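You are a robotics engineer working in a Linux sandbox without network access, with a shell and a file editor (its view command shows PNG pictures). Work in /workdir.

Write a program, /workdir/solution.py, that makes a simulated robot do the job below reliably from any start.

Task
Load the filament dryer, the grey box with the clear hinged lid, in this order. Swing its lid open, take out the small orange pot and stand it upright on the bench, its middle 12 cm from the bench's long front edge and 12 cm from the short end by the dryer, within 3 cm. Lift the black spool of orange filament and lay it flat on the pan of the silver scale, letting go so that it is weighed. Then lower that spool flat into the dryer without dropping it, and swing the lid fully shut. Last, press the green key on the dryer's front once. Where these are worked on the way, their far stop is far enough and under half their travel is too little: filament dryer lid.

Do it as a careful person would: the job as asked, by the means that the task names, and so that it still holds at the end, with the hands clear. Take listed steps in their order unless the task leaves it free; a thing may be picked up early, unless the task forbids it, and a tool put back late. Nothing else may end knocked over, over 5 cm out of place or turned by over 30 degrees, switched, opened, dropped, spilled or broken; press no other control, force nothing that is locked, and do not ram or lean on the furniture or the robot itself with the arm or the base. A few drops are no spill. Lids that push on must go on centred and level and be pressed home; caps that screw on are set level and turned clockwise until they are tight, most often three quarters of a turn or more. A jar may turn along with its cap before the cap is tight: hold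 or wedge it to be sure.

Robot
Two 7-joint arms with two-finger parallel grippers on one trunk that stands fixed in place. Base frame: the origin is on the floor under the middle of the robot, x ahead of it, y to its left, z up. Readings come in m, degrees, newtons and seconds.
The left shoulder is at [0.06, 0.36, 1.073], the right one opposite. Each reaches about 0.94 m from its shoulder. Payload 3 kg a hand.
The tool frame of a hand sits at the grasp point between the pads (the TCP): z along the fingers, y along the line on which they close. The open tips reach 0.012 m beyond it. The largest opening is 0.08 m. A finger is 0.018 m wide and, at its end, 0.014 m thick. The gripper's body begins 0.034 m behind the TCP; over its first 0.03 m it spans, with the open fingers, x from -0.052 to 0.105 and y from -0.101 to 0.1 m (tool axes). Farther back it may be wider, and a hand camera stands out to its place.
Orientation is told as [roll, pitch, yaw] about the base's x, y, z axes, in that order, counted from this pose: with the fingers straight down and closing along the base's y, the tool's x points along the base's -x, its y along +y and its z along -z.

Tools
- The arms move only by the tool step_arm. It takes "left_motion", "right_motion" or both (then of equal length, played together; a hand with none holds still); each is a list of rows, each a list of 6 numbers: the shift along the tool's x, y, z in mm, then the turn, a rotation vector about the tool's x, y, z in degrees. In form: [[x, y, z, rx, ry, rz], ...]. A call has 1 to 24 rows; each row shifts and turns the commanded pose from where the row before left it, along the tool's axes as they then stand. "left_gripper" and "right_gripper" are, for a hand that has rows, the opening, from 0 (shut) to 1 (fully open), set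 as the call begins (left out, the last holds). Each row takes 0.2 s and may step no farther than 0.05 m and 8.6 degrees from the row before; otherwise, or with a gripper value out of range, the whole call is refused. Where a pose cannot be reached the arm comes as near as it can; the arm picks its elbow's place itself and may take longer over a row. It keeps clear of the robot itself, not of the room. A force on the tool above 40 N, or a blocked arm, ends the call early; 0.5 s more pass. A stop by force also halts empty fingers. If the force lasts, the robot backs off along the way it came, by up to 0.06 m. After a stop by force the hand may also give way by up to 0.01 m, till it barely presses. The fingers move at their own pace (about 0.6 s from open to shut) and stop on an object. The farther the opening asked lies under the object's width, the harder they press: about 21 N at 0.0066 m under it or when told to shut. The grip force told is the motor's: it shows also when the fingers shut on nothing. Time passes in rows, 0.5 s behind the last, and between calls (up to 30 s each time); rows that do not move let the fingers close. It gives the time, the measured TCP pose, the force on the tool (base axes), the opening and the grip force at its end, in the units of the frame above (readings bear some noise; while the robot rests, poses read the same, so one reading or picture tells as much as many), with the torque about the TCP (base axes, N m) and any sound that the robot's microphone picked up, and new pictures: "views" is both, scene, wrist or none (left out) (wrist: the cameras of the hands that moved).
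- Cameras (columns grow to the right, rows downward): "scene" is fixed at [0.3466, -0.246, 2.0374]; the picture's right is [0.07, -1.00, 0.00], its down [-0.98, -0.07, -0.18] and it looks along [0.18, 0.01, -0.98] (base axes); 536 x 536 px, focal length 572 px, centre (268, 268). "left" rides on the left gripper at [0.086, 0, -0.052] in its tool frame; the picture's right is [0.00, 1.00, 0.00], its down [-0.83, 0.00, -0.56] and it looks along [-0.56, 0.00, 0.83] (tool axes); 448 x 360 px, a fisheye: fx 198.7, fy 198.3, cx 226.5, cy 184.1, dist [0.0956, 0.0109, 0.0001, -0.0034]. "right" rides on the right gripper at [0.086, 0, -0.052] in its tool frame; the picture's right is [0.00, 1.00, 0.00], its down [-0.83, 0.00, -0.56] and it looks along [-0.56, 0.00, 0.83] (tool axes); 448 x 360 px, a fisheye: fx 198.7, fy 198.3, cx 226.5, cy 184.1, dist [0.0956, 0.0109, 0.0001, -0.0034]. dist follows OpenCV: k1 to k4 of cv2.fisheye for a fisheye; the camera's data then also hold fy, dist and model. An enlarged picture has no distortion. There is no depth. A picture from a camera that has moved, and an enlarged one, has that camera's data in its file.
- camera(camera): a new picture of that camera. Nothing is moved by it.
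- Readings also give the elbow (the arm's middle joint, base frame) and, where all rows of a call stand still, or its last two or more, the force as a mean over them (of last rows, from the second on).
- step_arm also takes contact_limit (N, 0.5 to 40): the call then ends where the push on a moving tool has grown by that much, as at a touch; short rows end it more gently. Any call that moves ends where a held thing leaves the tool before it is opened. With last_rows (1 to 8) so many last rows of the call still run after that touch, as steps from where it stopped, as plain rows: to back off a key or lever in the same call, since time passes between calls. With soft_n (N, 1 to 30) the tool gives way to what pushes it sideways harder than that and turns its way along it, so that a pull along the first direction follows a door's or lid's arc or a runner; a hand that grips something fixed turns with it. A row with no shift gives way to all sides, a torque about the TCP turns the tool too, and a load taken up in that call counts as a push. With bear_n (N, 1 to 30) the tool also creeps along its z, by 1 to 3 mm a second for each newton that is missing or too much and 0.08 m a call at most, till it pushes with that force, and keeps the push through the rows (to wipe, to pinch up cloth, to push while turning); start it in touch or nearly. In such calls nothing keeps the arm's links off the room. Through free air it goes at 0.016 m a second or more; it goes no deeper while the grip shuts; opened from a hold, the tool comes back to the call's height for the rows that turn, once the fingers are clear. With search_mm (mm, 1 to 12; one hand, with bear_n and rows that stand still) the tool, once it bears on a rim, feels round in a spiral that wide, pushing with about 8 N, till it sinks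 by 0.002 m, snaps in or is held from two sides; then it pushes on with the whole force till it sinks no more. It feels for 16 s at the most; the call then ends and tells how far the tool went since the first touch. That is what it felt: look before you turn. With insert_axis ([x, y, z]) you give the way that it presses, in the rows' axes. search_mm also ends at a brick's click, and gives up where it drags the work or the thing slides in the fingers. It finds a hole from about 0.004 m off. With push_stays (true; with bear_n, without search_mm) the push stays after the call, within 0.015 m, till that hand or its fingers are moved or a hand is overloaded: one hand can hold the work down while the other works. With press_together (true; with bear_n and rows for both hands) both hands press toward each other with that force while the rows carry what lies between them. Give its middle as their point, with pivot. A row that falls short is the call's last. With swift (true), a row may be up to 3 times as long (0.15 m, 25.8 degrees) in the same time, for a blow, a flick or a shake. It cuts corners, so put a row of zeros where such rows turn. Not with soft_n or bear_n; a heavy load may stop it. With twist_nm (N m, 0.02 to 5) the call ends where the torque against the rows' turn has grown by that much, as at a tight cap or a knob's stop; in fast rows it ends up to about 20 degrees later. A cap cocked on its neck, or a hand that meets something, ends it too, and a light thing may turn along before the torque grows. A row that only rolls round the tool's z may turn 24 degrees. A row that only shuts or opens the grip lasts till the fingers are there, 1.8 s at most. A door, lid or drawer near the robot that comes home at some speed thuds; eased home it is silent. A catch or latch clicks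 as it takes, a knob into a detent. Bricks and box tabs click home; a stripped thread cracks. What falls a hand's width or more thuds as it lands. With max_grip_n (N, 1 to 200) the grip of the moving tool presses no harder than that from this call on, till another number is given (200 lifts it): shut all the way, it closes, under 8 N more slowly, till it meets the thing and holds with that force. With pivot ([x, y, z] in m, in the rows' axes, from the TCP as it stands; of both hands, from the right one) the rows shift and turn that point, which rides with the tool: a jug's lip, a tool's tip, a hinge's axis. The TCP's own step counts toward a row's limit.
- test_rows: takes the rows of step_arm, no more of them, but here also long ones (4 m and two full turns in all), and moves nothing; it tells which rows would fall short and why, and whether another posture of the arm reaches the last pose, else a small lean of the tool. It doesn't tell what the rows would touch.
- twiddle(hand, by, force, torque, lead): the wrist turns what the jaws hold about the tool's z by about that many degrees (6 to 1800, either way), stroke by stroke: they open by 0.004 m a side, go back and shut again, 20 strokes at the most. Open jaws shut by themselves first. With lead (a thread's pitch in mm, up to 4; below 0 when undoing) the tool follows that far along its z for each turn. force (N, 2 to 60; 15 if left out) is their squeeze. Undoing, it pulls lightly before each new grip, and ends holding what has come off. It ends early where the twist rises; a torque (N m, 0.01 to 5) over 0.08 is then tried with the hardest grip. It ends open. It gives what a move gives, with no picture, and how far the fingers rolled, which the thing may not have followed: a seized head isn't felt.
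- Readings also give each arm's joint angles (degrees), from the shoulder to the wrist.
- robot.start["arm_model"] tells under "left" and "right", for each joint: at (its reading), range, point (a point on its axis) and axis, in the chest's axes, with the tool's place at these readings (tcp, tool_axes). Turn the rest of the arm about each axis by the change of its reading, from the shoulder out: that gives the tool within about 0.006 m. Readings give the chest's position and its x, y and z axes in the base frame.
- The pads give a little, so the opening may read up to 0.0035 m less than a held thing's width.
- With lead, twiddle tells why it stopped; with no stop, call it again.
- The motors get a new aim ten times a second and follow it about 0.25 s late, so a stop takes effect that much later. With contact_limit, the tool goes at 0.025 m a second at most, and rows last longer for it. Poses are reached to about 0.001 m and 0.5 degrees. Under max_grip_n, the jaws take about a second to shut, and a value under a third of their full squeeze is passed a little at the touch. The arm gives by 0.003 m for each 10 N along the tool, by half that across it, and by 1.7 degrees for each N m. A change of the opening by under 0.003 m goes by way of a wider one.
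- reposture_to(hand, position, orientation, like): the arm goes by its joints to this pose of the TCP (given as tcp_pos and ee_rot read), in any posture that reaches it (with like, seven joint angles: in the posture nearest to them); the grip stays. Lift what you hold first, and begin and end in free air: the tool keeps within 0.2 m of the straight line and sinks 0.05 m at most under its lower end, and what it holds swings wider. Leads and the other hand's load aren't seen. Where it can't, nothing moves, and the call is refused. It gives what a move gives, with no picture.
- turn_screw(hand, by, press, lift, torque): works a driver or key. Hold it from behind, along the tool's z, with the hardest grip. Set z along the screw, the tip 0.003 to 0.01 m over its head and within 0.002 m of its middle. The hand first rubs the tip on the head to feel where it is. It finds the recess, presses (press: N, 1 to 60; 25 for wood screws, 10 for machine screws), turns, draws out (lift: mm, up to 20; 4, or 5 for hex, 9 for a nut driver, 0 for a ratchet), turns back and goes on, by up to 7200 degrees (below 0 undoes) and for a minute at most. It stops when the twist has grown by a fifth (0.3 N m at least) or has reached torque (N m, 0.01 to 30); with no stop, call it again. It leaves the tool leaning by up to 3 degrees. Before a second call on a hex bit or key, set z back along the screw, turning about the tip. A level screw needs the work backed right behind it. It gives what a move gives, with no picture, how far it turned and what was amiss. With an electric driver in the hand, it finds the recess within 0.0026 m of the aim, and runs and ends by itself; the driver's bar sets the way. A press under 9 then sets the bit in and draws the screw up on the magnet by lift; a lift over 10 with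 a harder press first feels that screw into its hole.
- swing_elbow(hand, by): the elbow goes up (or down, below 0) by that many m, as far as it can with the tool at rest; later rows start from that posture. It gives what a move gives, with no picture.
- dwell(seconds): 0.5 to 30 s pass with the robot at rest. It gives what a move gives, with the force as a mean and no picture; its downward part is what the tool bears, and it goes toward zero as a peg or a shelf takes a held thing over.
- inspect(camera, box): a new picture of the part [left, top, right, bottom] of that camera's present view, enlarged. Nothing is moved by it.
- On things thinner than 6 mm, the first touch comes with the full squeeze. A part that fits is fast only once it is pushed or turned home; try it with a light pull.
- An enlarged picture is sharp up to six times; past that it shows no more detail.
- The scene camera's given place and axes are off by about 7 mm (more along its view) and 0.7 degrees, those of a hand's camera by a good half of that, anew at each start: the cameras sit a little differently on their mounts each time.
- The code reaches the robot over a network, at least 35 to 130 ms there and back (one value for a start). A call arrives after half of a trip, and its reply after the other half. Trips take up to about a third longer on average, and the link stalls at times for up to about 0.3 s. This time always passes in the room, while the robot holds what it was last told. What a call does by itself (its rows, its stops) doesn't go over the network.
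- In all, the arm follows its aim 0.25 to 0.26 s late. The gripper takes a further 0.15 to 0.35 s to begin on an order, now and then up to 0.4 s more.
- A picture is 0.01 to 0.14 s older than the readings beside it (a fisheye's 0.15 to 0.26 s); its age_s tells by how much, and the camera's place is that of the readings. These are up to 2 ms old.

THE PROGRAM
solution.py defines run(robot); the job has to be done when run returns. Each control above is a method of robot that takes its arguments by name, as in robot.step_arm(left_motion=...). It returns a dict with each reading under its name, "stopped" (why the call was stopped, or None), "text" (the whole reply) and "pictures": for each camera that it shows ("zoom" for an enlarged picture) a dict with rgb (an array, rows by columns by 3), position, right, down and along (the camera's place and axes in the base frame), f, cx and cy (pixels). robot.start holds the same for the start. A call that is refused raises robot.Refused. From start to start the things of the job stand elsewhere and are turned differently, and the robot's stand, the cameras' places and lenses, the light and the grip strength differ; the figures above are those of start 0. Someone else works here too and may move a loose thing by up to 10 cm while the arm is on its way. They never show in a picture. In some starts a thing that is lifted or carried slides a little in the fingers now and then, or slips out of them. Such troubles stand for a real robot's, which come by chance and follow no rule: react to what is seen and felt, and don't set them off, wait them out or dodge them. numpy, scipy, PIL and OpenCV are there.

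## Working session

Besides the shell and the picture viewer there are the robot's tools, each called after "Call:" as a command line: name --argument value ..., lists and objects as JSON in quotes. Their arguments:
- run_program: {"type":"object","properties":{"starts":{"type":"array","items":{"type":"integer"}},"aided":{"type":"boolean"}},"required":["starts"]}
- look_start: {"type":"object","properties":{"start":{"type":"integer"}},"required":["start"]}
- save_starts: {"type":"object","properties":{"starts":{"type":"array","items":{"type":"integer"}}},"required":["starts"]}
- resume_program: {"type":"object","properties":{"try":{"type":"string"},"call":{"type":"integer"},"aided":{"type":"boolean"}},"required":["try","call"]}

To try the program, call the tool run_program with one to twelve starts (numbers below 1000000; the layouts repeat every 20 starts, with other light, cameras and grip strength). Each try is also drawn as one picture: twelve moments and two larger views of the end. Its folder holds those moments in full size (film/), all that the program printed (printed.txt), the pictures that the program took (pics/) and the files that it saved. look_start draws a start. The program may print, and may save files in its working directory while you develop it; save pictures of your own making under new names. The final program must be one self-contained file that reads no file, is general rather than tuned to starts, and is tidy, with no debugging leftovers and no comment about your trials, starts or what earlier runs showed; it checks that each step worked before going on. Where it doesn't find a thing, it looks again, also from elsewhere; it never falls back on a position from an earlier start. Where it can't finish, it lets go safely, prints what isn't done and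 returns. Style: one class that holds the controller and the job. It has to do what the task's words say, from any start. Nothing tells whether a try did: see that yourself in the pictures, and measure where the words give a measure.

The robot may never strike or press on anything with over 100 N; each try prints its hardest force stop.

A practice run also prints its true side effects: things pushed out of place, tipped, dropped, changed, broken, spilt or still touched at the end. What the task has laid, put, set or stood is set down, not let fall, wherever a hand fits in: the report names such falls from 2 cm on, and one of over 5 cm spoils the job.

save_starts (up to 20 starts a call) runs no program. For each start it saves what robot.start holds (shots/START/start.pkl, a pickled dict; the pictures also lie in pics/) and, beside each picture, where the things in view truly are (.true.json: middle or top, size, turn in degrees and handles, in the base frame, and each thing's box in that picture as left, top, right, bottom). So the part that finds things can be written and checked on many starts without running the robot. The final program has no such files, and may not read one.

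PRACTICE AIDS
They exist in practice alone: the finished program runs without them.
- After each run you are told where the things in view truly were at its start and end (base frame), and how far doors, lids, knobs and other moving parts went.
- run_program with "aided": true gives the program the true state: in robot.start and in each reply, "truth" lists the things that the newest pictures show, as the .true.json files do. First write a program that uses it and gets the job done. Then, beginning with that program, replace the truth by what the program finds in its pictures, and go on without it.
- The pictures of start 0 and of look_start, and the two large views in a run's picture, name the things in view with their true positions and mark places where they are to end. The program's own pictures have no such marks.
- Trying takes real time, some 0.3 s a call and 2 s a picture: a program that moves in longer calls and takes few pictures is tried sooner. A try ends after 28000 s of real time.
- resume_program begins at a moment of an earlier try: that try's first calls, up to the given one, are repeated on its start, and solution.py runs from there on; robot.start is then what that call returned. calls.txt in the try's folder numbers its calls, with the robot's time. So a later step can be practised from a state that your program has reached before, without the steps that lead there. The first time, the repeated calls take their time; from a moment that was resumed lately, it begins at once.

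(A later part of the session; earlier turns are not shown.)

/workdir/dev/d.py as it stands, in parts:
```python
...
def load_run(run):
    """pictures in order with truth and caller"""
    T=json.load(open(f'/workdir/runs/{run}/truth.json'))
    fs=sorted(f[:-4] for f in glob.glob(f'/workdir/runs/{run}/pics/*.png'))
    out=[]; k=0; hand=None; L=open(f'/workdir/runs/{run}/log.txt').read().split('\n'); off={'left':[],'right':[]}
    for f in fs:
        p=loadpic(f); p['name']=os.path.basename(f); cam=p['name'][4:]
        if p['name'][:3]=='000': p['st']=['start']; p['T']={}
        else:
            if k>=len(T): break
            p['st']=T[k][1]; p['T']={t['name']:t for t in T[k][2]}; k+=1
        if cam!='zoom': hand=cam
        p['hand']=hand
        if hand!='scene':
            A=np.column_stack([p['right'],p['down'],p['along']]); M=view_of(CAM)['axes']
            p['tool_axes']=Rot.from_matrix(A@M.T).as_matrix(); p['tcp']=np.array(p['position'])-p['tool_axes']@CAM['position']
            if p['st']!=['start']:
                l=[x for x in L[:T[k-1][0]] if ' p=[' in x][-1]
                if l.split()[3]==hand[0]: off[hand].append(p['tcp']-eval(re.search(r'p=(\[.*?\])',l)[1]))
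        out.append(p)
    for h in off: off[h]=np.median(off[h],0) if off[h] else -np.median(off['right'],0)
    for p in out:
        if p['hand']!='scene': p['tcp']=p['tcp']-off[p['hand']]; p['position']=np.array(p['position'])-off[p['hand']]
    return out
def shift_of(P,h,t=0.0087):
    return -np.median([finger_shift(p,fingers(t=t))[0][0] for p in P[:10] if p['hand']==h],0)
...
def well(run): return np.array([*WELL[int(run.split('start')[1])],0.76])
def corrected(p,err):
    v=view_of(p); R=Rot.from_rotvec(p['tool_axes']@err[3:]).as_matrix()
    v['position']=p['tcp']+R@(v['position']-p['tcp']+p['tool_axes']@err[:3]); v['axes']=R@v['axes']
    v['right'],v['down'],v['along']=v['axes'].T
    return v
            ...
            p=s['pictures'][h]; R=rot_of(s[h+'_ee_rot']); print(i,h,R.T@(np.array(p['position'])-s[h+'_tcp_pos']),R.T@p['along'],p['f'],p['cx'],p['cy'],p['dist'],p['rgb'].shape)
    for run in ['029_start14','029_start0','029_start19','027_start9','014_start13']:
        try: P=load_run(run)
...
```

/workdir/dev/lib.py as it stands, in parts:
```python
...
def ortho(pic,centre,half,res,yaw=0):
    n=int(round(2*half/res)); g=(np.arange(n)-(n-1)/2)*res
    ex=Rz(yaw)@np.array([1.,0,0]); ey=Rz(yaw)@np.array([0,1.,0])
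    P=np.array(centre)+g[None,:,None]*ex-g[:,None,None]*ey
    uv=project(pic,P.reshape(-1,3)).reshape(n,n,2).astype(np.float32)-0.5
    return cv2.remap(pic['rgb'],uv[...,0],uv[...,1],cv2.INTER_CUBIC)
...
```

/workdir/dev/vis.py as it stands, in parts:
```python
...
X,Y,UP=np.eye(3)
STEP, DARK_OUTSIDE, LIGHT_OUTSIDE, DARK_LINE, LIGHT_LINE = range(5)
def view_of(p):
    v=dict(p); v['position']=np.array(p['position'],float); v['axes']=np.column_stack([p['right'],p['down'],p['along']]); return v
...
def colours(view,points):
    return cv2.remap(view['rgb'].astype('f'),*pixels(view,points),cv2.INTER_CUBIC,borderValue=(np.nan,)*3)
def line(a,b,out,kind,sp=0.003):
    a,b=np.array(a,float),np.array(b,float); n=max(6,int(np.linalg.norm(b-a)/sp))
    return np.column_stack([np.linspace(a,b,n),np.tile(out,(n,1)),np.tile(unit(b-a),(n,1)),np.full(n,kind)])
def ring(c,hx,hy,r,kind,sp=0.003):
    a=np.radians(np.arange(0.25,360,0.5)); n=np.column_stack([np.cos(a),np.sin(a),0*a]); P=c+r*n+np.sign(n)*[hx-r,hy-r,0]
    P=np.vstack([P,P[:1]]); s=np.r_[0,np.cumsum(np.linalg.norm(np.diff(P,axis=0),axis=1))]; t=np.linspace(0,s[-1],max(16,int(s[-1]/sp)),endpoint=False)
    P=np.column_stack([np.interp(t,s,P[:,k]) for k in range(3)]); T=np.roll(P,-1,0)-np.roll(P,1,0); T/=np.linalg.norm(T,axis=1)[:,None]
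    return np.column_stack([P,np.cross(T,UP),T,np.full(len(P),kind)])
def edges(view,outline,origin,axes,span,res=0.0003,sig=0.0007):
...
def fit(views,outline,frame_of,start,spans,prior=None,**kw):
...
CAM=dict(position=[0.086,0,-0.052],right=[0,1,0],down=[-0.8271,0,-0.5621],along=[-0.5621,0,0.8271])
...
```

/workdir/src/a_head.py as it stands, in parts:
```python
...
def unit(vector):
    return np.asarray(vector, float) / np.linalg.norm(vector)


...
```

View /workdir/dev/s.png

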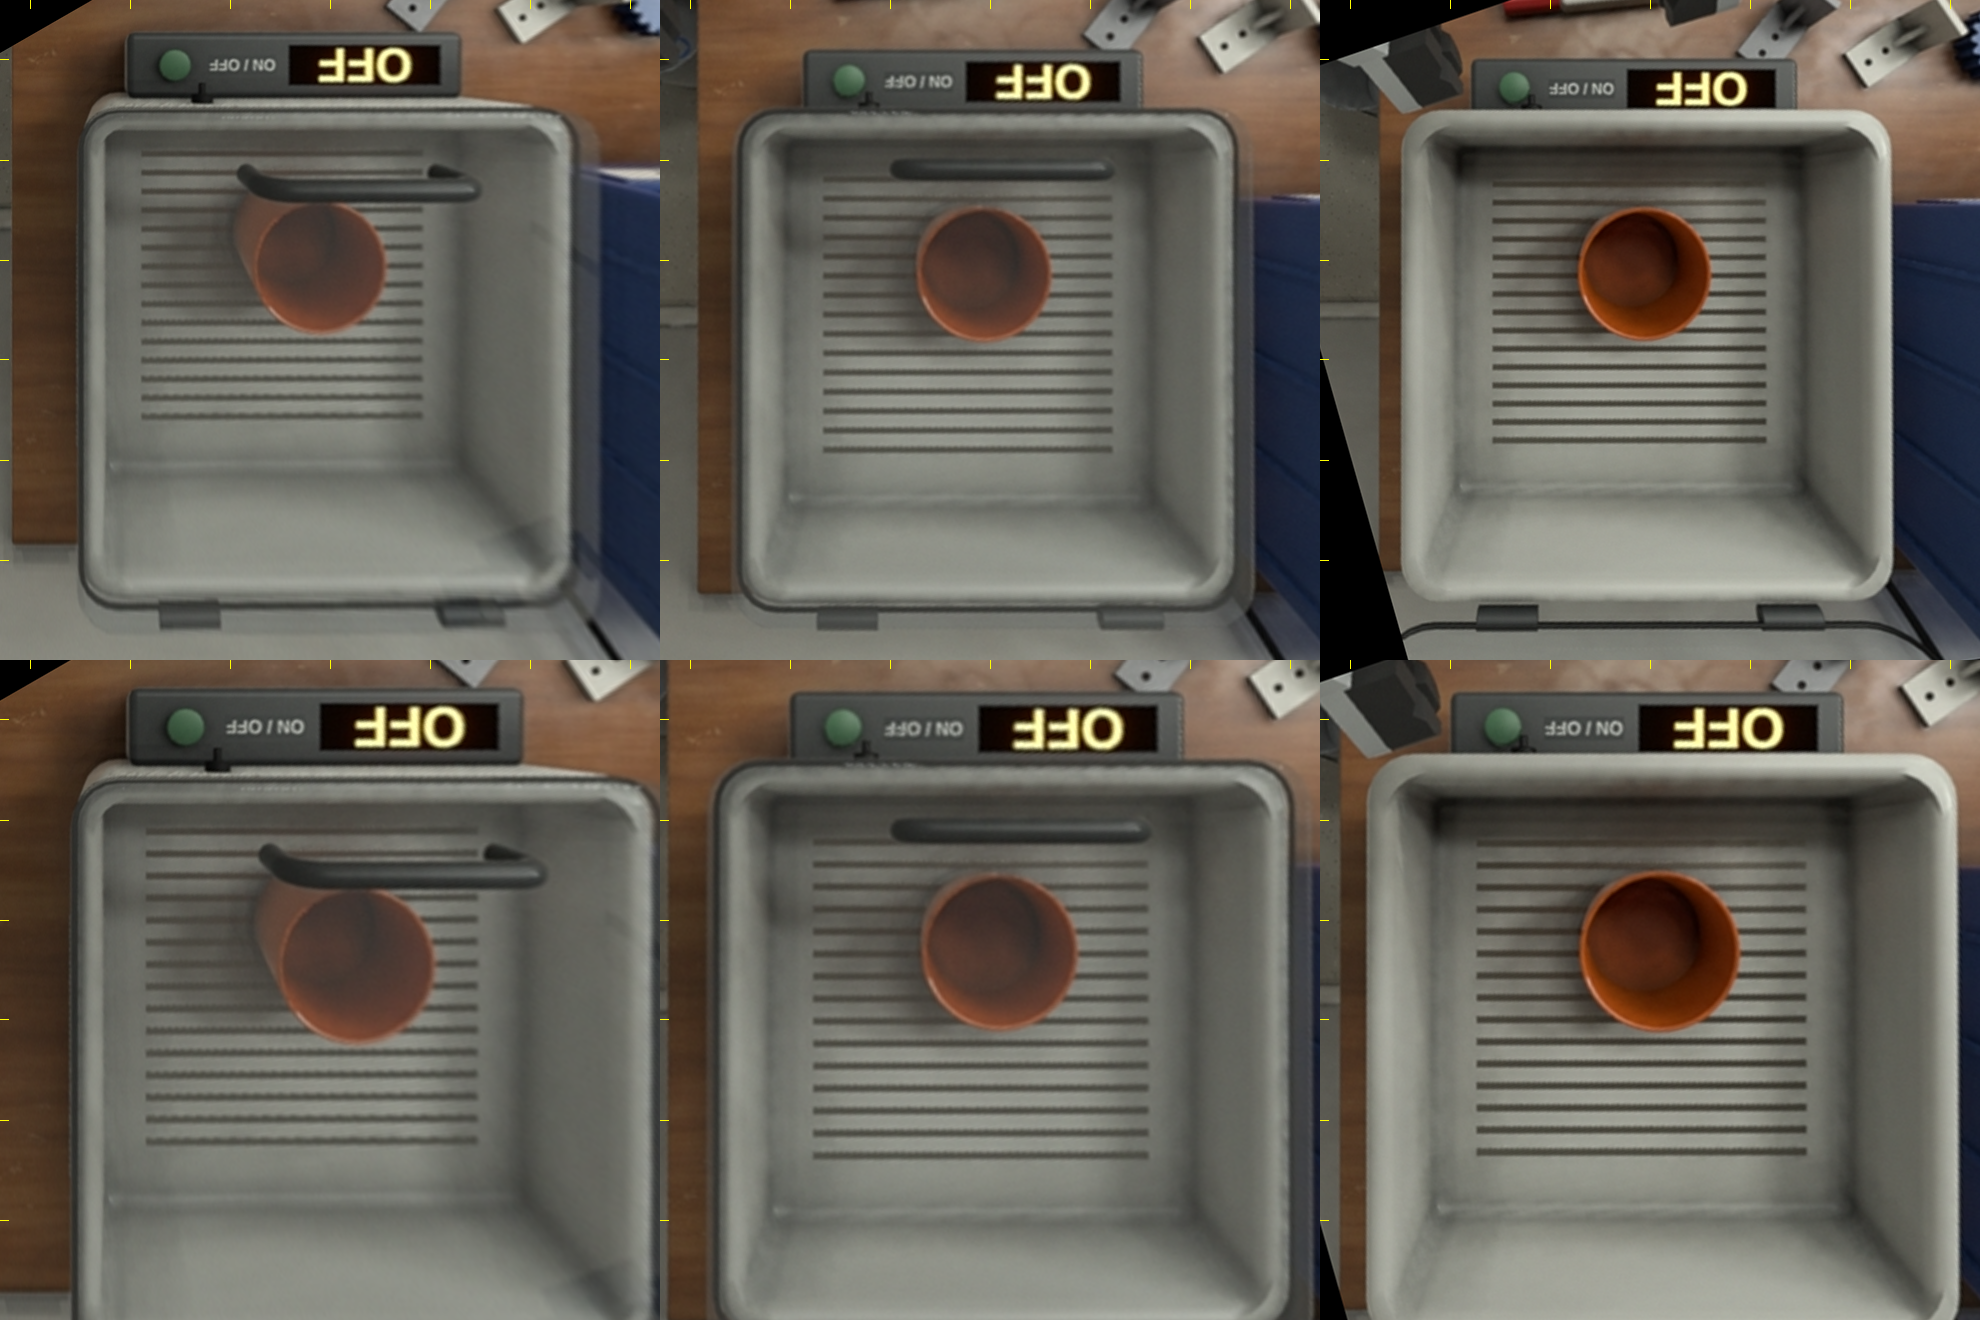

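```bash
cd /workdir/dev; cat > t3.py <<'E'
from d import *
def dryer_outline(q):
    g,gz,gr,pw,py,pz,x0,x1,y0,y1,kx,ky,kz,kr=q
    L=lambda a,b,o,k,n:np.column_stack([np.linspace(a,b,n),np.tile(o,(n,1)),np.tile(unit(np.subtract(b,a)),(n,1)),np.full(n,k)])
    parts=[]
    for s in (1,-1):
        parts+=[L([s*g,-.1,gz],[s*g,.1,gz],[s,0,0],DARK_OUTSIDE,40),L([-.1,s*g,gz],[.1,s*g,gz],[0,s,0],DARK_OUTSIDE,40),L([s*pw,.135,pz],[s*pw,.16,pz],[s,0,0],STEP,8)]
    parts+=[L([-.09,py,pz],[.09,py,pz],[0,1,0],STEP,40),L([x0,.138,pz],[x0,.155,pz],[-1,0,0],LIGHT_OUTSIDE,8),L([x1,.138,pz],[x1,.155,pz],[1,0,0],LIGHT_OUTSIDE,8)]
    for a,b in((0,.01),(.072,.082)):
        parts+=[L([a,y0,pz],[b,y0,pz],[0,-1,0],LIGHT_OUTSIDE,5),L([a,y1,pz],[b,y1,pz],[0,1,0],LIGHT_OUTSIDE,5)]
    a=np.radians(np.arange(0,360,15)); n=np.column_stack([np.cos(a),np.sin(a),0*a])
    parts+=[np.column_stack([[kx,ky,kz]+kr*n,n,np.cross(UP,n),np.full(len(a),STEP)])]
    return np.vstack(parts)
q0=np.array([.1212,.106,.02,.098,.165,.06,-.004,.086,.134,.158,-.072,.146,.064,.009])
runs=['027_start9','029_start0','029_start14','029_start19','014_start13']
data=[]
for r in runs:
    P=load_run(r); Zs=[p for p in P if 'zoom' in p['name']]; Zs=Zs[:1] if r[:3]=='014' else Zs[:2]
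    data.append((r,shift_of(P,'right'),Zs))
along=np.array(CAM['along'])
def unpack(x): return x[:14],x[14],x[15:].reshape(-1,3)
x=np.r_[q0,0,np.zeros(3*len(runs))]
def views(x):
    q,d,T=unpack(x)
    return [(corrected(p,np.r_[sh+d*along,t]),well(r)) for (r,sh,Zs),t in zip(data,T) for p in Zs]
for span in (0.004,0.002,0.0015):
    O=dryer_outline(x[:14]); E=[edges(v,O,w,Rz(45),span) for v,w in views(x)]
    W=np.concatenate([e[1] for e in E])
    def gaps(x):
        O=dryer_outline(x[:14])[:,:3]@Rz(45).T
        return np.concatenate([((O+w-v['position'])*e[0]).sum(1) for (v,w),e in zip(views(x),E)])
    for it in range(3):
        w=W/(1+(gaps(x)/(span/(2+it)))**2)
        x=least_squares(lambda y:np.r_[np.sqrt(w)*gaps(y),0.02*(y[:14]-q0),0.02*y[14:]],x,method='lm').x
    g=gaps(x); print(x[:15].round(4),np.sqrt((w*g*g).sum()/w.sum()))
print(np.degrees(x[15:].reshape(-1,3)).round(2))
G=g.reshape(len(E),-1); WW=W.reshape(len(E),-1)
seg=np.cumsum([0,40,40,8,40,40,8,40,8,8,5,5,5,5,24])
for a,b in zip(seg,seg[1:]): print(a,(np.median(G[:,a:b],1)*1000).round(1),WW[:,a:b].mean(1).round(1))
E
python3 t3.py
```

```text
Traceback (most recent call last):
  File "/workdir/dev/t3.py", line 27, in <module>
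    O=dryer_outline(x[:14]); E=[edges(v,O,w,Rz(45),span) for v,w in views(x)]
                                                                    ~~~~~^^^
  File "/workdir/dev/t3.py", line 25, in views
    return [(corrected(p,np.r_[sh+d*along,t]),well(r)) for (r,sh,Zs),t in zip(data,T) for p in Zs]
             ~~~~~~~~~^^^^^^^^^^^^^^^^^^^^^^^
  File "/workdir/dev/d.py", line 33, in corrected
    v=view_of(p); R=Rot.from_rotvec(p['tool_axes']@err[3:]).as_matrix()
                                    ~^^^^^^^^^^^^^
KeyError: 'tool_axes'
```

```bash
cd /workdir/dev; sed -i "s/Zs=\[p for p in P if 'zoom' in p\['name'\]\]/Zs=[p for p in P if 'zoom' in p['name'] and 'find_dryer' in p['st']]/; s/'014_start13'/'026_start19'/; s/r\[:3\]=='014'/r[:3]=='026'/" t3.py; python3 t3.py
```

```text
[ 0.1197  0.1021  0.02    0.0959  0.1599  0.059  -0.0039  0.0824  0.1309  0.153  -0.0698  0.1422  0.0632  0.0085  0.0082] 0.0004954208996220164
[ 0.1194  0.1022  0.02    0.0953  0.1597  0.0613 -0.0037  0.0811  0.1294  0.1529 -0.0693  0.1421  0.068   0.0083  0.0095] 0.0005669284822323611
[ 0.1196  0.1027  0.02    0.0949  0.1607  0.0626 -0.004   0.0818  0.1299  0.1538 -0.0696  0.1429  0.0698  0.0082  0.0085] 0.0004420091028253455
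[[-0.22 -1.3  -0.47]
 [-0.69 -2.11 -1.22]
 [-0.13 -0.82 -0.12]
 [-0.02 -0.84 -0.04]
 [-0.1  -1.3  -0.2 ]]
0 [-0.6 -0.2  2.1 -0.1  2.1 -0.3  2.3  0.3  0.6] [0.  0.2 0.  0.4 0.  0.  0.  0.  0.1]
40 [ 0.   1.7 -3.7  1.3  0.2 -2.7 -0.4 -2.9  0. ] [0.2 0.  0.2 0.  0.2 0.  0.1 0.  0.1]
80 [ 0.2 -0.5 -0.1 -0.5 -0.2  0.4 -0.2  0.2  0. ] [0.8 0.2 0.7 0.2 0.1 0.  0.1 0.1 0.1]
88 [-0.7 -0.4 -0.3 -0.6 -0.2 -0.  -0.5 -0.1 -0.2] [0.  0.9 0.1 0.5 0.  1.  0.  0.9 0.9]
128 [ 2.1  0.2  0.1  0.7  2.5  3.3  2.6 -0.1  0.3] [0.1 0.  0.2 0.  0.  0.  0.  0.  0. ]
168 [-3.3 -0.2  0.   0.5 -0.8 -1.5 -0.3 -0.9 -0.3] [0.1 0.2 0.3 0.2 0.6 0.1 0.3 0.4 0.1]
176 [ 0.1 -0.2 -0.6 -0.2  0.1 -0.4  0.1 -0.8 -0.1] [0.9 0.7 0.5 0.6 0.7 0.4 0.8 0.3 0.3]
216 [-0.7 -0.2 -0.8 -1.1 -4.   0.8 -1.1 -1.   0.3] [0.4 0.3 0.5 0.4 0.3 0.2 0.3 0.1 0.1]
224 [1.  0.4 0.3 0.1 2.5 0.8 0.4 4.6 0.3] [0.  0.1 0.5 0.4 0.  0.  0.  0.  0. ]
232 [4.2 0.9 0.5 0.4 4.8 4.3 4.3 4.1 4.6] [0. 0. 1. 0. 0. 0. 0. 0. 0.]
237 [-0.3 -0.1 -1.4 -0.  -0.1 -3.5  0.1 -1.2  0.3] [0.4 0.2 0.4 0.1 0.3 0.  0.1 0.1 0.5]
242 [ 4.1  0.7  3.5  0.5 -0.7  4.3  4.3  4.1  4.6] [0.  0.  0.  0.  1.  0.  0.2 0.  0. ]
247 [-0.7  0.8 -1.5 -0.2  0.8  0.3 -0.6  0.3  1. ] [0.2 0.5 0.5 0.3 0.1 0.2 0.  0.2 0.3]
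252 [0.3 0.1 0.5 0.4 0.3 0.1 0.6 0.1 0. ] [0.4 0.7 0.3 0.5 0.4 0.6 0.3 0.7 0.6]
```

```bash
cd /workdir/dev; python3 - <<'E'
s=open('t3.py').read()
s=s.replace("    W=np.concatenate([e[1] for e in E])","    W=np.concatenate([e[1] for e in E]); M=[e[0]@v['axes'] for e,(v,w) in zip(E,views(x))]")
s=s.replace("((O+w-v['position'])*e[0]).sum(1) for (v,w),e in zip(views(x),E)","((O+w-v['position'])@v['axes']*m).sum(1) for (v,w),m in zip(views(x),M)")
s=s.replace("q0=np.array([.1212","q0=np.array([.122")
open('t3.py','w').write(s)
E
python3 t3.py
```

```text
[ 0.1239  0.1049  0.02    0.0992  0.1656  0.0602 -0.0042  0.0852  0.1354  0.1583 -0.0725  0.147   0.0657  0.0087 -0.0025] 0.0004305364312084818
[ 0.1241  0.1052  0.02    0.0998  0.1665  0.059  -0.004   0.0861  0.1358  0.1587 -0.0728  0.1472  0.0662  0.0088 -0.0035] 0.00029606278263921715
[ 0.124   0.1052  0.02    0.0998  0.1664  0.0587 -0.0039  0.0861  0.1357  0.1586 -0.0727  0.1471  0.0661  0.0088 -0.0032] 0.00025165429726981496
[[ 0.16 -0.14 -0.16]
 [ 0.35  0.23  0.03]
 [ 0.18 -0.28  0.25]
 [ 0.16 -0.17  0.08]
 [ 0.2  -0.08  0.06]]
0 [ 3.   0.4  0.6  0.1  0.3  0.1  0.5  0.3 -0. ] [0.5 1.  1.  1.  1.  1.  1.  1.  1. ]
40 [-0.5  0.3 -0.2  0.1 -0.3  0.2 -0.4  0.3  0.3] [1. 1. 1. 1. 1. 1. 1. 1. 1.]
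80 [ 0.6  0.1  0.1  0.1  0.2 -0.2  0.4  0.3  0.1] [1. 1. 1. 1. 1. 1. 1. 1. 1.]
88 [ 0.3  0.2 -0.2  0.2 -0.   0.3 -0.   0.3  0.1] [1. 1. 1. 1. 1. 1. 1. 1. 1.]
128 [-0.6  0.1 -0.5  0.  -0.5 -0.1 -0.5 -0.  -0.5] [1. 1. 1. 1. 1. 1. 1. 1. 1.]
168 [ 0.3  0.1  0.5 -0.   0.4  0.1  0.4  0.   0.1] [1. 1. 1. 1. 1. 1. 1. 1. 1.]
176 [-0.   0.1 -0.1 -0.3  0.   0.  -0.   0.1  0.1] [1.  1.  1.  1.  1.  1.  0.8 1.  1. ]
216 [ 0.4  0.6 -0.1  0.7 -0.4  0.2 -0.4 -0.1 -0.3] [1. 1. 1. 1. 1. 1. 1. 1. 1.]
224 [-0.3 -0.1 -0.6  0.1 -0.2  0.5  0.   0.5  0.2] [1. 1. 1. 1. 1. 1. 1. 1. 1.]
232 [-1.1  0.  -0.7  0.3 -0.4  0.4 -0.4  0.5  0.3] [1. 1. 1. 1. 1. 1. 1. 1. 1.]
237 [-0.   0.8  0.1  0.5 -0.1  0.1 -0.5  0.  -0.1] [1. 1. 1. 1. 1. 1. 1. 1. 1.]
242 [-1.1 -0.1 -0.7  0.4 -0.3  0.5 -0.3  0.5  0.4] [1. 1. 1. 1. 1. 1. 1. 1. 1.]
247 [-0.2  0.7 -0.   0.5 -0.3  0.  -0.5 -0.  -0. ] [1. 1. 1. 1. 1. 1. 1. 1. 1.]
252 [-0.1  0.   0.   0.2 -0.1  0.  -0.1  0.1 -0. ] [1. 1. 1. 1. 1. 1. 1. 1. 1.]
```

```bash
cd /workdir/dev; cat > t4.py <<'E'
from d import *
P=load_run('029_start14')+load_run('029_start0')
for a,b in zip(P,P[1:]):
    if 'zoom' not in b['name']: continue
    va,vb=view_of(a),view_of(b); vb['position']=va['position']
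    u,v=np.meshgrid(np.arange(448)+.5,np.arange(448)+.5)
    pts=vb['position']+np.stack([(u-b['cx'])/b['f'],(v-b['cy'])/b['f'],u*0+1],-1)@vb['axes'].T
    im=np.nan_to_num(colours(va,pts)).mean(-1).astype('f'); z=cv2.GaussianBlur(b['rgb'].mean(-1).astype('f'),(0,0),.7)
    W=np.eye(2,3,dtype='f'); c,W=cv2.findTransformECC(z,im,W,cv2.MOTION_AFFINE)
    print(b['name'],round(c,3),(W@[b['cx'],b['cy']-100,1]-[b['cx'],b['cy']-100]).round(2),W[:,:2].ravel().round(4),np.array(a['position'])-b['position'],b['f'],b['cx'],b['cy'])
E
python3 t4.py
```

```text
017_zoom 0.986 [-0.31  0.79] [ 0.9993  0.0004 -0.0002  0.9929] [ 0.      0.     -0.0001] 275.0 225.0 324.7
021_zoom 0.975 [0.09 0.88] [ 0.9994 -0.0023  0.0003  0.9892] [0. 0. 0.] 275.0 225.0 324.7
050_zoom 0.977 [-0.19  0.2 ] [ 1.0003 -0.0002 -0.0019  0.9944] [0. 0. 0.] 275.0 225.0 324.7
070_zoom 0.992 [0.21 2.53] [ 0.9957 -0.0029 -0.      0.9811] [0. 0. 0.] 275.0 225.0 324.7
074_zoom 0.992 [-0.28  0.08] [ 1.0008 -0.0004  0.0002  0.9973] [0. 0. 0.] 275.0 225.0 324.7
079_zoom 0.99 [-0.16  0.72] [ 0.9989 -0.0019 -0.0023  0.9894] [ 0.     -0.0001  0.    ] 275.0 225.0 324.7
101_zoom 0.983 [-0.14  0.07] [ 0.9997 -0.0014 -0.0003  0.9957] [0. 0. 0.] 275.0 225.0 324.7
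107_zoom 0.984 [-0.06  0.09] [ 1.0005 -0.0013  0.0002  0.9962] [ 0.      0.0001 -0.0001] 275.0 225.0 324.7
126_zoom 0.978 [-0.17  0.63] [ 0.9996 -0.0015  0.0002  0.9931] [0.     0.0001 0.    ] 275.0 225.0 324.7
130_zoom 0.981 [-0.38  0.6 ] [ 0.9978 -0.0002  0.0001  0.9917] [-0.0001 -0.0001  0.0001] 275.0 225.0 324.7
157_zoom 0.98 [-0.21  1.35] [ 0.9988 -0.0016  0.0026  0.9886] [0. 0. 0.] 275.0 225.0 324.7
172_zoom 0.976 [-0.06  1.36] [ 0.9992 -0.0018  0.0027  0.9885] [0. 0. 0.] 275.0 225.0 324.7
017_zoom 0.985 [-0.3   0.54] [ 1.0001  0.0003 -0.0003  0.9948] [0. 0. 0.] 275.0 225.0 324.7
021_zoom 0.975 [0.09 0.78] [ 1.0006 -0.0031 -0.0016  0.99  ] [0. 0. 0.] 275.0 225.0 324.7
043_zoom 0.979 [-0.16  0.  ] [ 1.0007 -0.0006 -0.0021  0.9964] [0. 0. 0.] 275.0 225.0 324.7
067_zoom 0.991 [-0.45  0.87] [0.9991 0.002  0.0039 0.9925] [-0.0001  0.0001  0.    ] 275.0 225.0 324.7
070_zoom 0.992 [-0.11  0.04] [ 0.9997 -0.0008  0.0002  0.9967] [0. 0. 0.] 275.0 225.0 324.7
075_zoom 0.983 [-0.36  0.56] [ 0.9987 -0.0017 -0.0047  0.9895] [0. 0. 0.] 275.0 225.0 324.7
```

```bash
cd /workdir/dev; python3 - <<'E'
s=open('t4.py').read()
s=s.replace("W=np.eye(2,3,dtype='f'); c,W=cv2.findTransformECC(z,im,W,cv2.MOTION_AFFINE)","W=np.eye(2,3,dtype='f'); c,W=cv2.findTransformECC(z[90:430,40:408].copy(),im[90:430,40:408].copy(),W,cv2.MOTION_AFFINE)")
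s=s.replace("(W@[b['cx'],b['cy']-100,1]-[b['cx'],b['cy']-100])","(W@[184,170,1]-[184,170])").replace(",np.array(a['position'])-b['position'],b['f'],b['cx'],b['cy']","")
open('t4.py','w').write(s)
E
python3 t4.py
```

```text
017_zoom 0.992 [-0.23 -0.14] [ 1.0001  0.0003 -0.0005  1.0001]
021_zoom 0.99 [-0.31 -0.25] [0.9999 0.0011 0.0008 1.0001]
050_zoom 0.991 [-0.25 -0.27] [1.0001 0.0003 0.0005 1.0005]
070_zoom 0.996 [-0.26 -0.09] [ 0.9992 -0.0009 -0.0004  0.999 ]
074_zoom 0.996 [-0.31 -0.13] [ 1.0008 -0.0001  0.0003  1.0007]
079_zoom 0.994 [-0.29 -0.08] [1.0004 0.0002 0.0002 1.0015]
101_zoom 0.994 [-0.24 -0.19] [ 0.9999 -0.0001 -0.0004  0.9999]
107_zoom 0.994 [-0.15 -0.22] [ 1.0006 -0.0005  0.      1.0003]
126_zoom 0.994 [-0.26 -0.22] [1.0008 0.0001 0.0006 0.9999]
130_zoom 0.994 [-0.35 -0.19] [0.9993 0.0008 0.0003 0.9989]
157_zoom 0.991 [-0.45 -0.18] [1.0001 0.0016 0.0007 1.0002]
172_zoom 0.989 [-0.32 -0.19] [1.0005 0.0013 0.0009 1.0001]
017_zoom 0.992 [-0.25 -0.22] [ 1.0005 -0.0001 -0.0001  1.0007]
021_zoom 0.991 [-0.29 -0.19] [1.0004 0.0001 0.     1.0002]
043_zoom 0.993 [-0.22 -0.29] [ 1.0006 -0.0003 -0.0001  1.0005]
067_zoom 0.998 [-0.22 -0.14] [ 0.9998 -0.0011  0.0002  0.9999]
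070_zoom 0.997 [-0.16 -0.2 ] [ 0.9998 -0.0006  0.0001  1.0003]
075_zoom 0.989 [-0.39 -0.16] [1.0005 0.     0.0006 1.0011]
```

```bash
cd /workdir/dev; cat > t5.py <<'E'
from d import *
SP='part-used orange filament spool'
ims=[];prof=[]
for run in ['029_start14','029_start0','026_start14']:
    P=load_run(run); E={h:np.r_[shift_of(P,h),0,0,0] for h in ('left','right')}
    for i,p in enumerate(P):
        if SP in p['T'] and (('find_spool' in p['st'] and 'zoom' in p['name']) or (p['st'][-2:]==['carry_spool','snap'] and 'zoom' in P[i-1]['name'])):
            c=np.array(p['T'][SP]['centre']); c[2]=p['T'][SP]['foot_top_z'][1]; v=corrected(p,E[p['hand']])
            O=ring([0,0,0],.1,.1,.1,STEP); x,sup,g,W=fit([v],O,lambda x,v:(x,np.eye(3)),c,(0.004,0.002,0.0015))
            print(run,p['name'],((x-c)*1000).round(1),round(sup,2),'height',round(v['position'][2]-c[2],3))
            a=np.radians(np.arange(0,360,0.5)); r=np.arange(0.02,0.11,0.00025)
            pol=np.nan_to_num(colours(v,x+r[:,None,None]*np.stack([np.cos(a),np.sin(a),0*a],-1)))
            ims.append((255*(pol.clip(0,255)/255)**0.6).astype('uint8'))
for im in ims:
    for r in np.arange(0.02,0.11,0.01): cv2.line(im,(0,int((r-.02)/.00025)),(10,int((r-.02)/.00025)),(255,255,0))
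ims=ims[:9]
cv2.imwrite('s.png',np.vstack([np.hstack(ims[i:i+3]) for i in (0,3,6)])[:,:,::-1])
E
python3 t5.py
```

```text
029_start14 079_zoom [-2.6  0.6 -1.4] 0.93 height 0.259
029_start14 083_left [-1.3 -0.9 -0.1] 0.76 height 0.084
029_start14 101_zoom [-1.8  1.3 -2.2] 0.98 height 0.247
029_start14 107_zoom [-0.4  0.7 -0.5] 0.94 height 0.256
029_start14 111_right [ 0.4  0.6 -0.3] 0.79 height 0.09
029_start14 126_zoom [-1.4  1.1 -0.5] 0.82 height 0.252
029_start0 075_zoom [-1.  -0.4 -2. ] 0.98 height 0.259
029_start0 078_right [-1.2 -0.  -0.1] 0.85 height 0.082
026_start14 072_zoom [-2.3  0.6 -1.9] 0.91 height 0.255
026_start14 078_left [-1.5 -0.7 -0.4] 0.75 height 0.083
026_start14 095_zoom [-2.8  2.1 -1.9] 0.98 height 0.253
026_start14 102_zoom [-1.3  0.7 -0.7] 0.87 height 0.259
026_start14 106_right [-0.8  0.7 -0.3] 0.8 height 0.091
026_start14 122_zoom [-0.4  1.  -0.3] 0.86 height 0.259
```

View /workdir/dev/s.png

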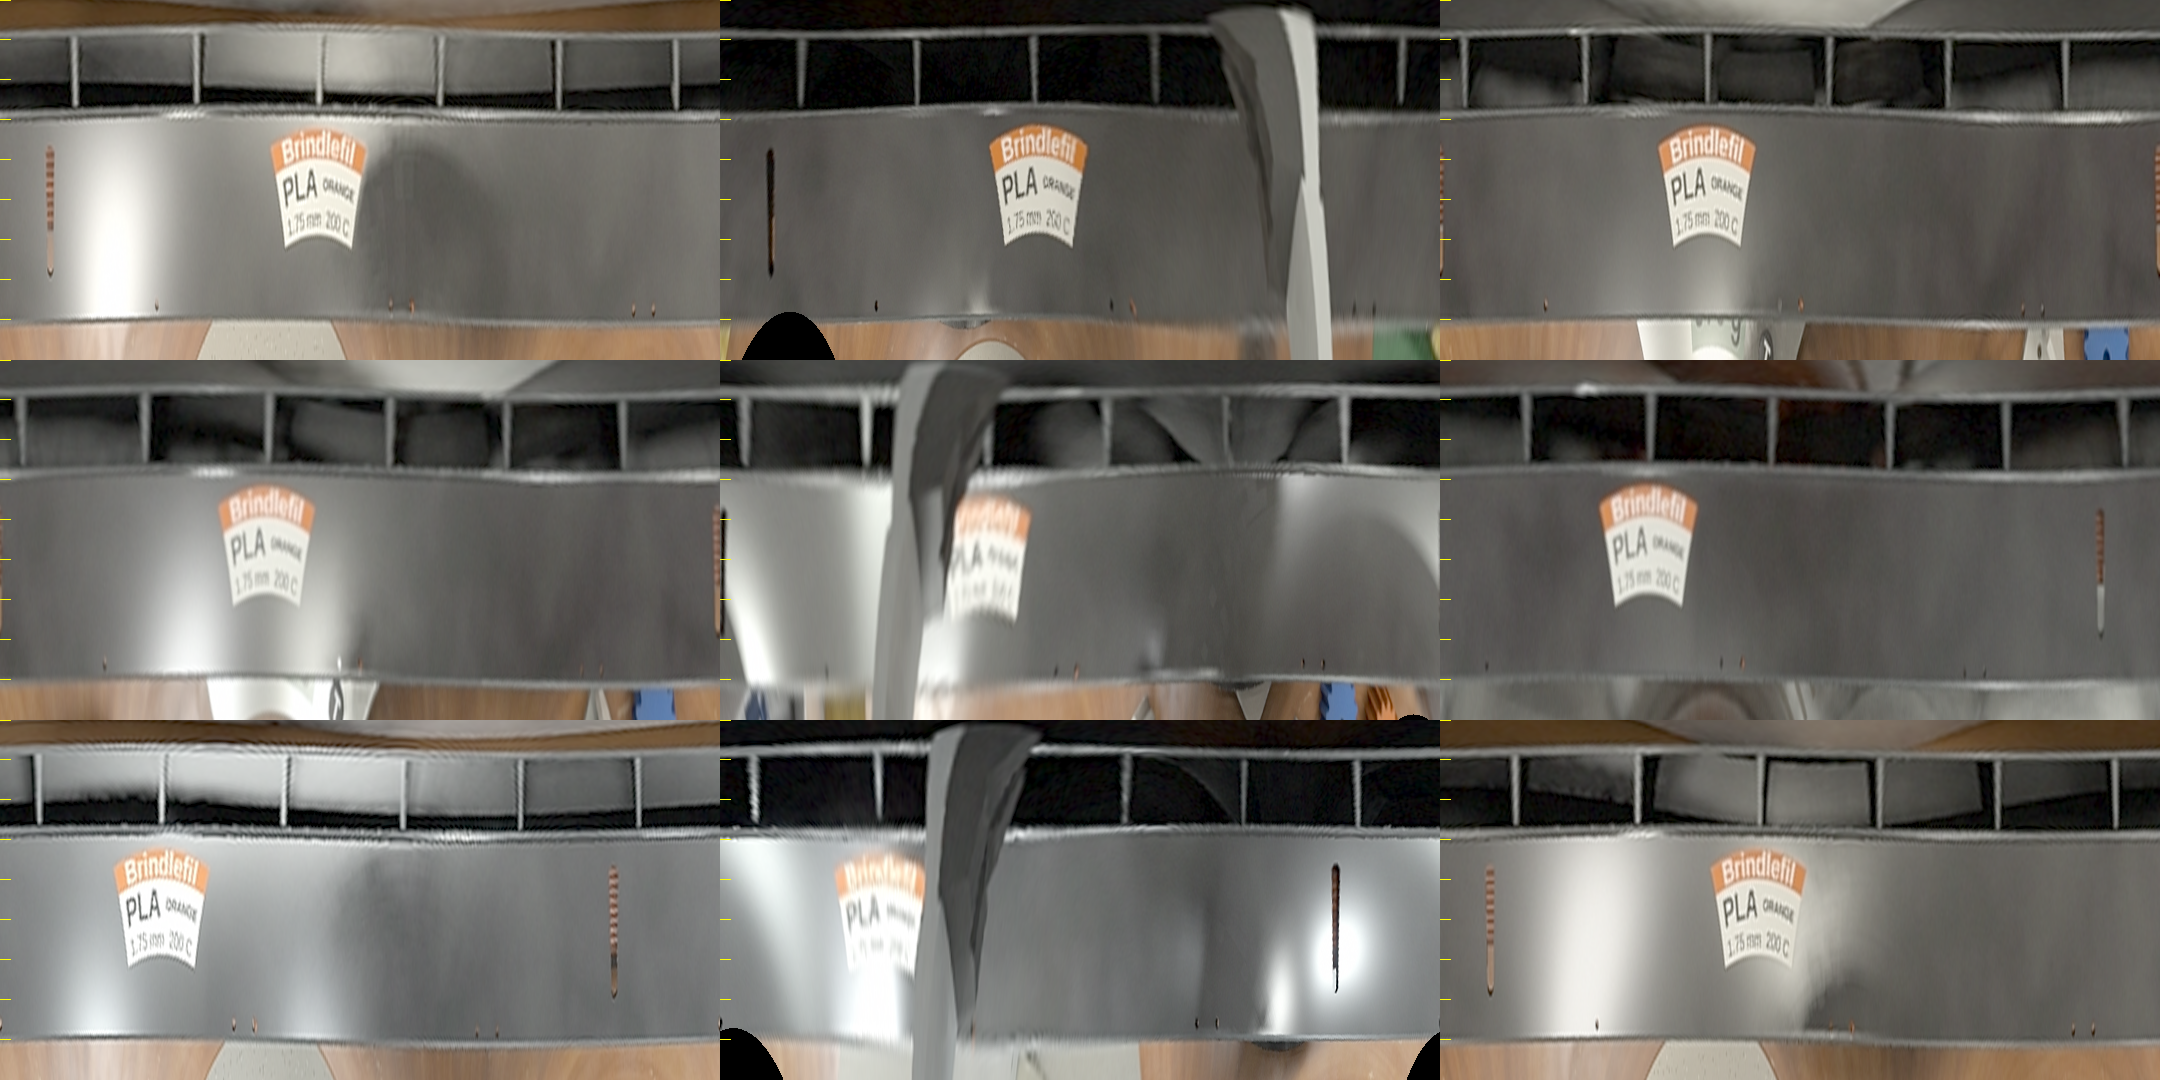

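```bash
cd /workdir/dev; sed -i 's/0.02\*y\[14:\]\]/0.02*y[15:],50*y[14:15]]/' t3.py; python3 t3.py | head -8; cat > t6.py <<'E'
from d import *
ims=[]
def tick(im,res):
    n=im.shape[0]
    for k in np.arange(-0.12,0.121,0.02):
        c=int(n/2+k/res); cv2.line(im,(c,0),(c,14 if abs(k)<1e-6 else 6),(255,255,0)); cv2.line(im,(0,c),(14 if abs(k)<1e-6 else 6,c),(255,255,0))
    return im
for run in ['029_start14','029_start0']:
    P=load_run(run); e=np.r_[shift_of(P,'right'),0,0,0]
    for p in P:
        if 'zoom' in p['name'] and 'find_scale' in p['st']:
            c=np.array(p['T']['kitchen scale pan']['top']); ims.append(tick(ortho(corrected(p,e),c,0.13,0.0004,45),0.0004))
P=load_run('029_start14'); e=np.r_[shift_of(P,'right'),0,0,0]
for p in P:
    if p['name'] in('046_right','133_right'):
        v=corrected(p,e); a=p['T']['filament dryer lid']['now']; print(a)
        o=well('start14')+Rz(45)@[0,-0.128,0.106]; A=Rz(45)@Rx(a); g=(np.arange(650)-324.5)*0.0005
        pts=o+np.stack([g[None,:]+0*g[:,None],0.128-g[:,None]+0*g[None,:],0*g[None,:]+0*g[:,None]],-1)@A.T
        ims.append(tick(np.nan_to_num(colours(v,pts)).clip(0,255).astype('uint8'),0.0005))
    if p['name'] in('053_right','070_zoom'):
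        t=p['T']['printed desiccant pot']; c=np.array(t['centre']); c[2]=t['foot_top_z'][1]
        ims.append(tick(ortho(corrected(p,e),c,0.065,0.0002,45),0.0002))
cv2.imwrite('s.png',np.vstack([np.hstack(ims[i:i+3]) for i in (0,3)])[:,:,::-1])
E
python3 t6.py
```

```text
[ 0.1232  0.1045  0.02    0.0985  0.1645  0.0602 -0.0041  0.0846  0.1345  0.1573 -0.0719  0.1462  0.0655  0.0087 -0.    ] 0.00043716967005543936
[ 0.1231  0.1047  0.02    0.0988  0.165   0.059  -0.0039  0.0852  0.1346  0.1573 -0.072   0.1461  0.0659  0.0087 -0.    ] 0.0003092362207627056
[ 0.123   0.105   0.02    0.099   0.1651  0.0583 -0.0038  0.0855  0.1346  0.1574 -0.072   0.146   0.0656  0.0087 -0.    ] 0.000248865413388142
[[ 0.16  0.06 -0.21]
 [ 0.34  0.43 -0.01]
 [ 0.18 -0.08  0.2 ]
 [ 0.16  0.04  0.03]
 [ 0.18  0.12  0.04]]
84.1
84.1
```

View /workdir/dev/s.png

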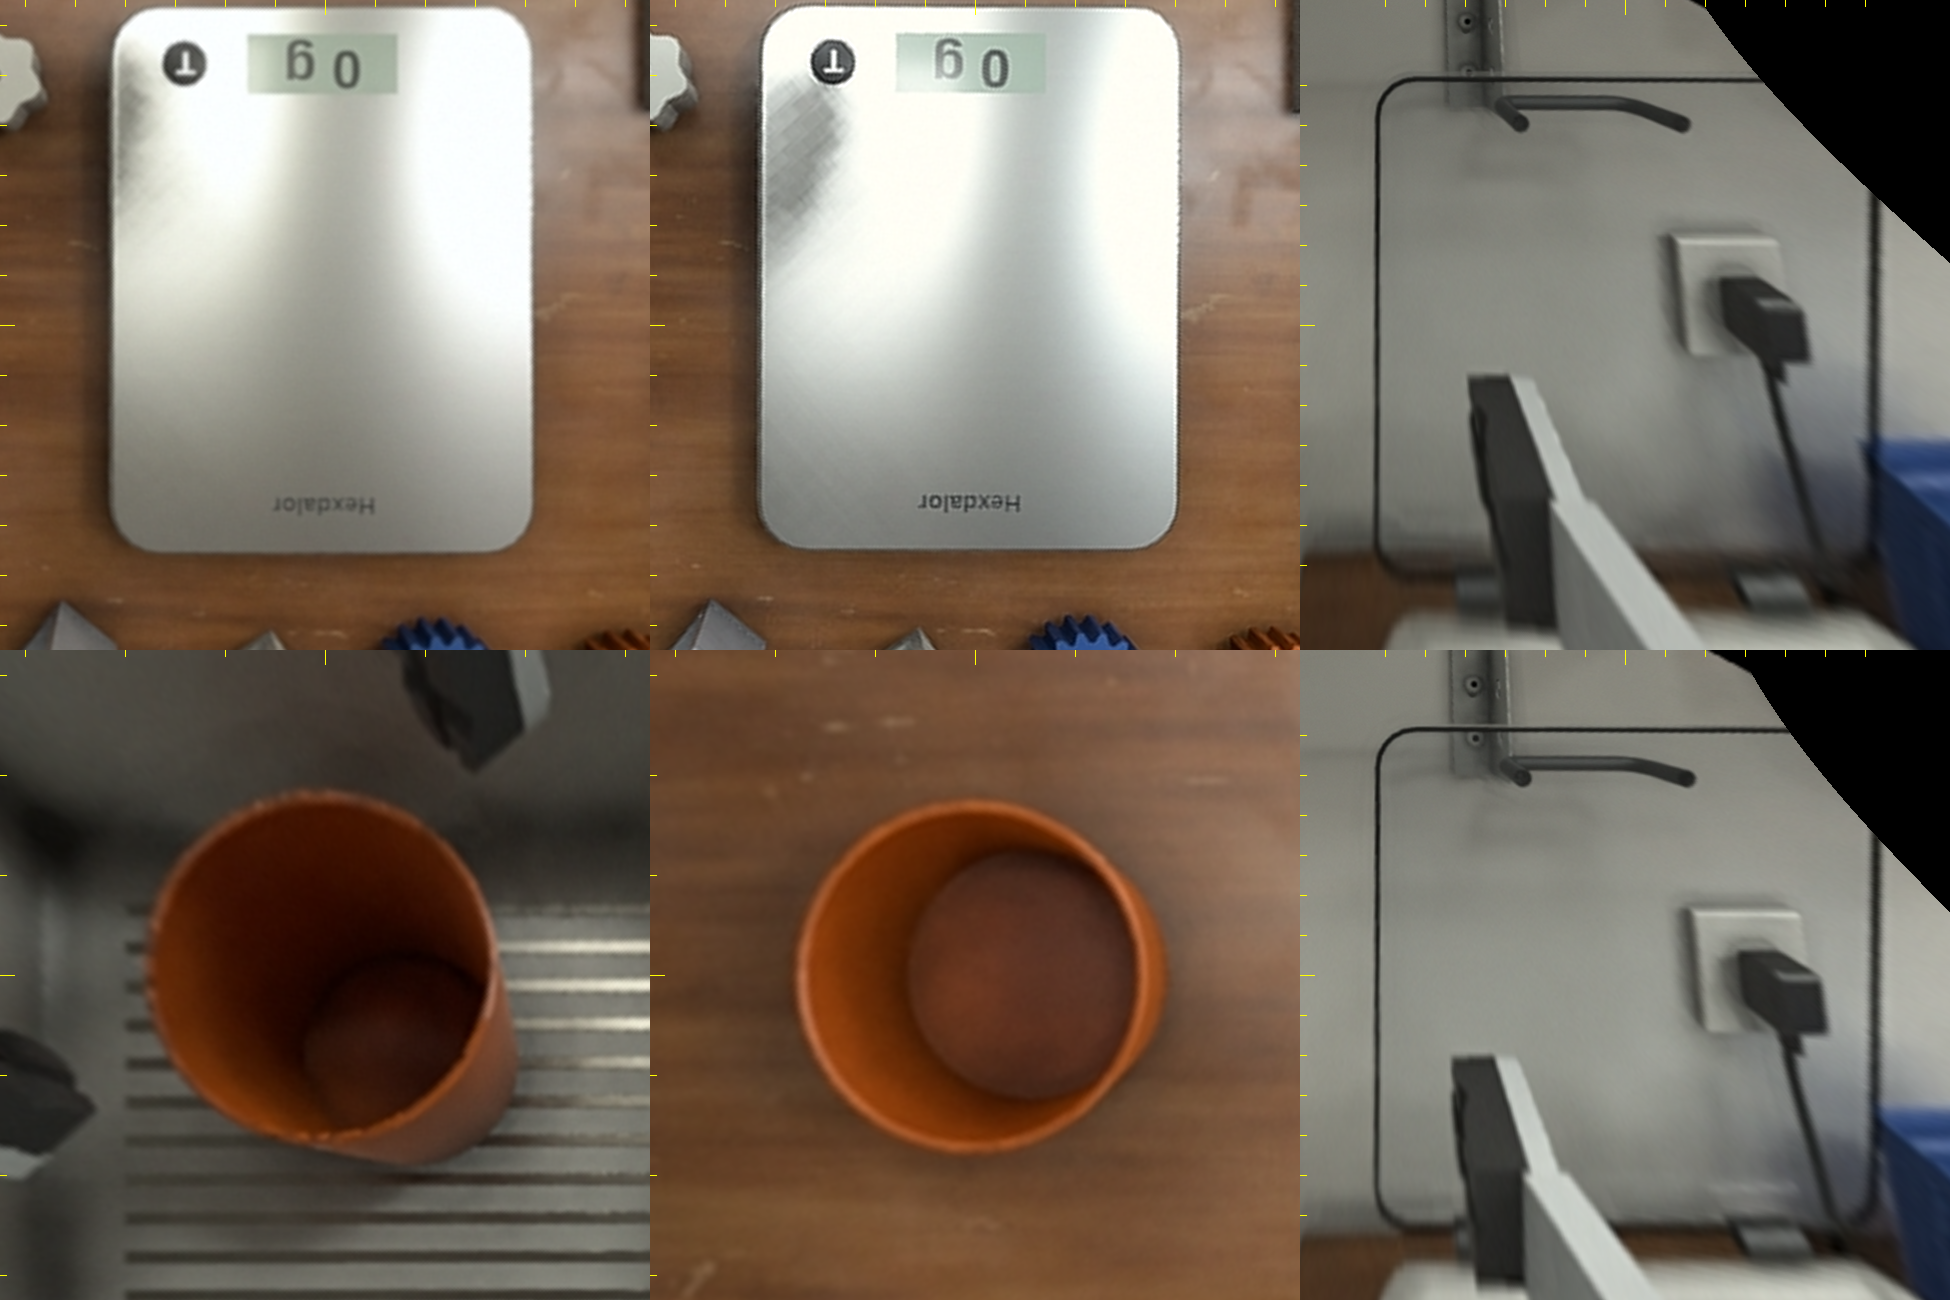

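```bash
cd /workdir/dev; python3 - <<'E'
from d import *
P=load_run('029_start14'); T={}
for p in P: T.update(p['T'])
print(list(T))
for n,t in T.items():
    c=np.array(t.get('centre',t.get('top'))); print(n,(Rz(-45)@(c-well('start14'))).round(3),t.get('size'),t.get('foot_top_z'))
e=np.r_[shift_of(P,'right'),0,0,0]; el=np.r_[shift_of(P,'left'),0,0,0]
ims=[]
for nm in ('017_zoom','021_zoom','074_zoom'):
    p=[p for p in P if p['name']==nm][0]; q=P[P.index(p)-1] if False else [a for a,b in zip(P,P[1:]) if b['name']==nm][0]
    im=ortho(corrected(q,e),well('start14')+[0,0,0.124]+Rz(45)@[0.15,0,0],0.2,0.000625,45)
    for k in np.arange(-0.15,0.16,0.05):
        c=int(320+k/0.000625); cv2.line(im,(c,0),(c,14 if abs(k)<1e-6 else 6),(255,255,0)); cv2.line(im,(0,c),(14 if abs(k)<1e-6 else 6,c),(255,255,0))
    ims.append(im)
cv2.imwrite('s.png',np.hstack(ims)[:,:,::-1])
E
```

```text
['filament dryer lid', 'printed desiccant pot', 'bench front strip', 'part-used orange filament spool', 'kitchen scale pan', 'filament dryer well', 'cleaning cloth', 'printed knob', 'marker pen cap', 'marker pen', 'filament dryer key', 'printed bracket', 'printed test axle', 'filament dryer', 'kitchen scale', 'kitchen scale tare button', 'filament dryer plug', 'filament dryer cord', 'printed gear', 'parts bin', 'printed spacer', 'sponge', 'slipped failed print', 'usb stick', 'peeled brim', 'scrap tray']
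filament dryer lid [0.    0.006 0.119] None None
printed desiccant pot [-0.061  0.641  0.03 ] [0.07, 0.068, 0.06] [0.76, 0.82]
bench front strip [0.77 0.63 0.  ] [1.7, 0.24] None
part-used orange filament spool [ 0.    -0.001  0.066] [0.2, 0.2, 0.065] [0.794, 0.859]
kitchen scale pan [0.22  0.342 0.018] [0.146, 0.14] None
filament dryer well [0.    0.    0.034] [0.224, 0.224] None
cleaning cloth [-0.065  0.385  0.003] None None
printed knob [0.09  0.439 0.012] [0.038, 0.033, 0.025] [0.76, 0.785]
marker pen cap [-0.066  0.22   0.009] [0.017, 0.017, 0.04] [0.76, 0.777]
marker pen [-0.012  0.226  0.009] [0.018, 0.018, 0.116] [0.76, 0.778]
filament dryer key [-0.072  0.145  0.063] None None
printed bracket [0.19  0.185 0.02 ] [0.05, 0.03, 0.04] [0.76, 0.8]
printed test axle [0.39  0.46  0.022] [0.06, 0.06, 0.045] [0.76, 0.805]
filament dryer [0.    0.02  0.052] [0.25, 0.29, 0.104] [0.76, 0.864]
kitchen scale [0.22  0.36  0.009] [0.17, 0.22, 0.018] [0.76, 0.778]
kitchen scale tare button [0.165 0.447 0.019] None None
filament dryer plug [ 0.16  -0.188  0.17 ] [0.036, 0.04, 0.043] [0.91, 0.95]
filament dryer cord [ 0.092 -0.151  0.031] None None
printed gear [0.27  0.19  0.008] [0.053, 0.05, 0.016] [0.76, 0.776]
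parts bin [ 0.25  -0.04   0.062] [0.15, 0.235, 0.125] [0.76, 0.885]
printed spacer [ 0.24  -0.125  0.016] [0.03, 0.029, 0.025] [0.764, 0.789]
sponge [0.51  0.451 0.016] None None
slipped failed print [0.432 0.34  0.014] [0.032, 0.027, 0.02] [0.764, 0.784]
usb stick [0.66  0.475 0.004] [0.058, 0.018, 0.009] [0.76, 0.769]
peeled brim [0.554 0.365 0.   ] [0.038, 0.038, 0.001] [0.76, 0.761]
scrap tray [0.45  0.3   0.017] [0.13, 0.1, 0.035] [0.76, 0.795]
```

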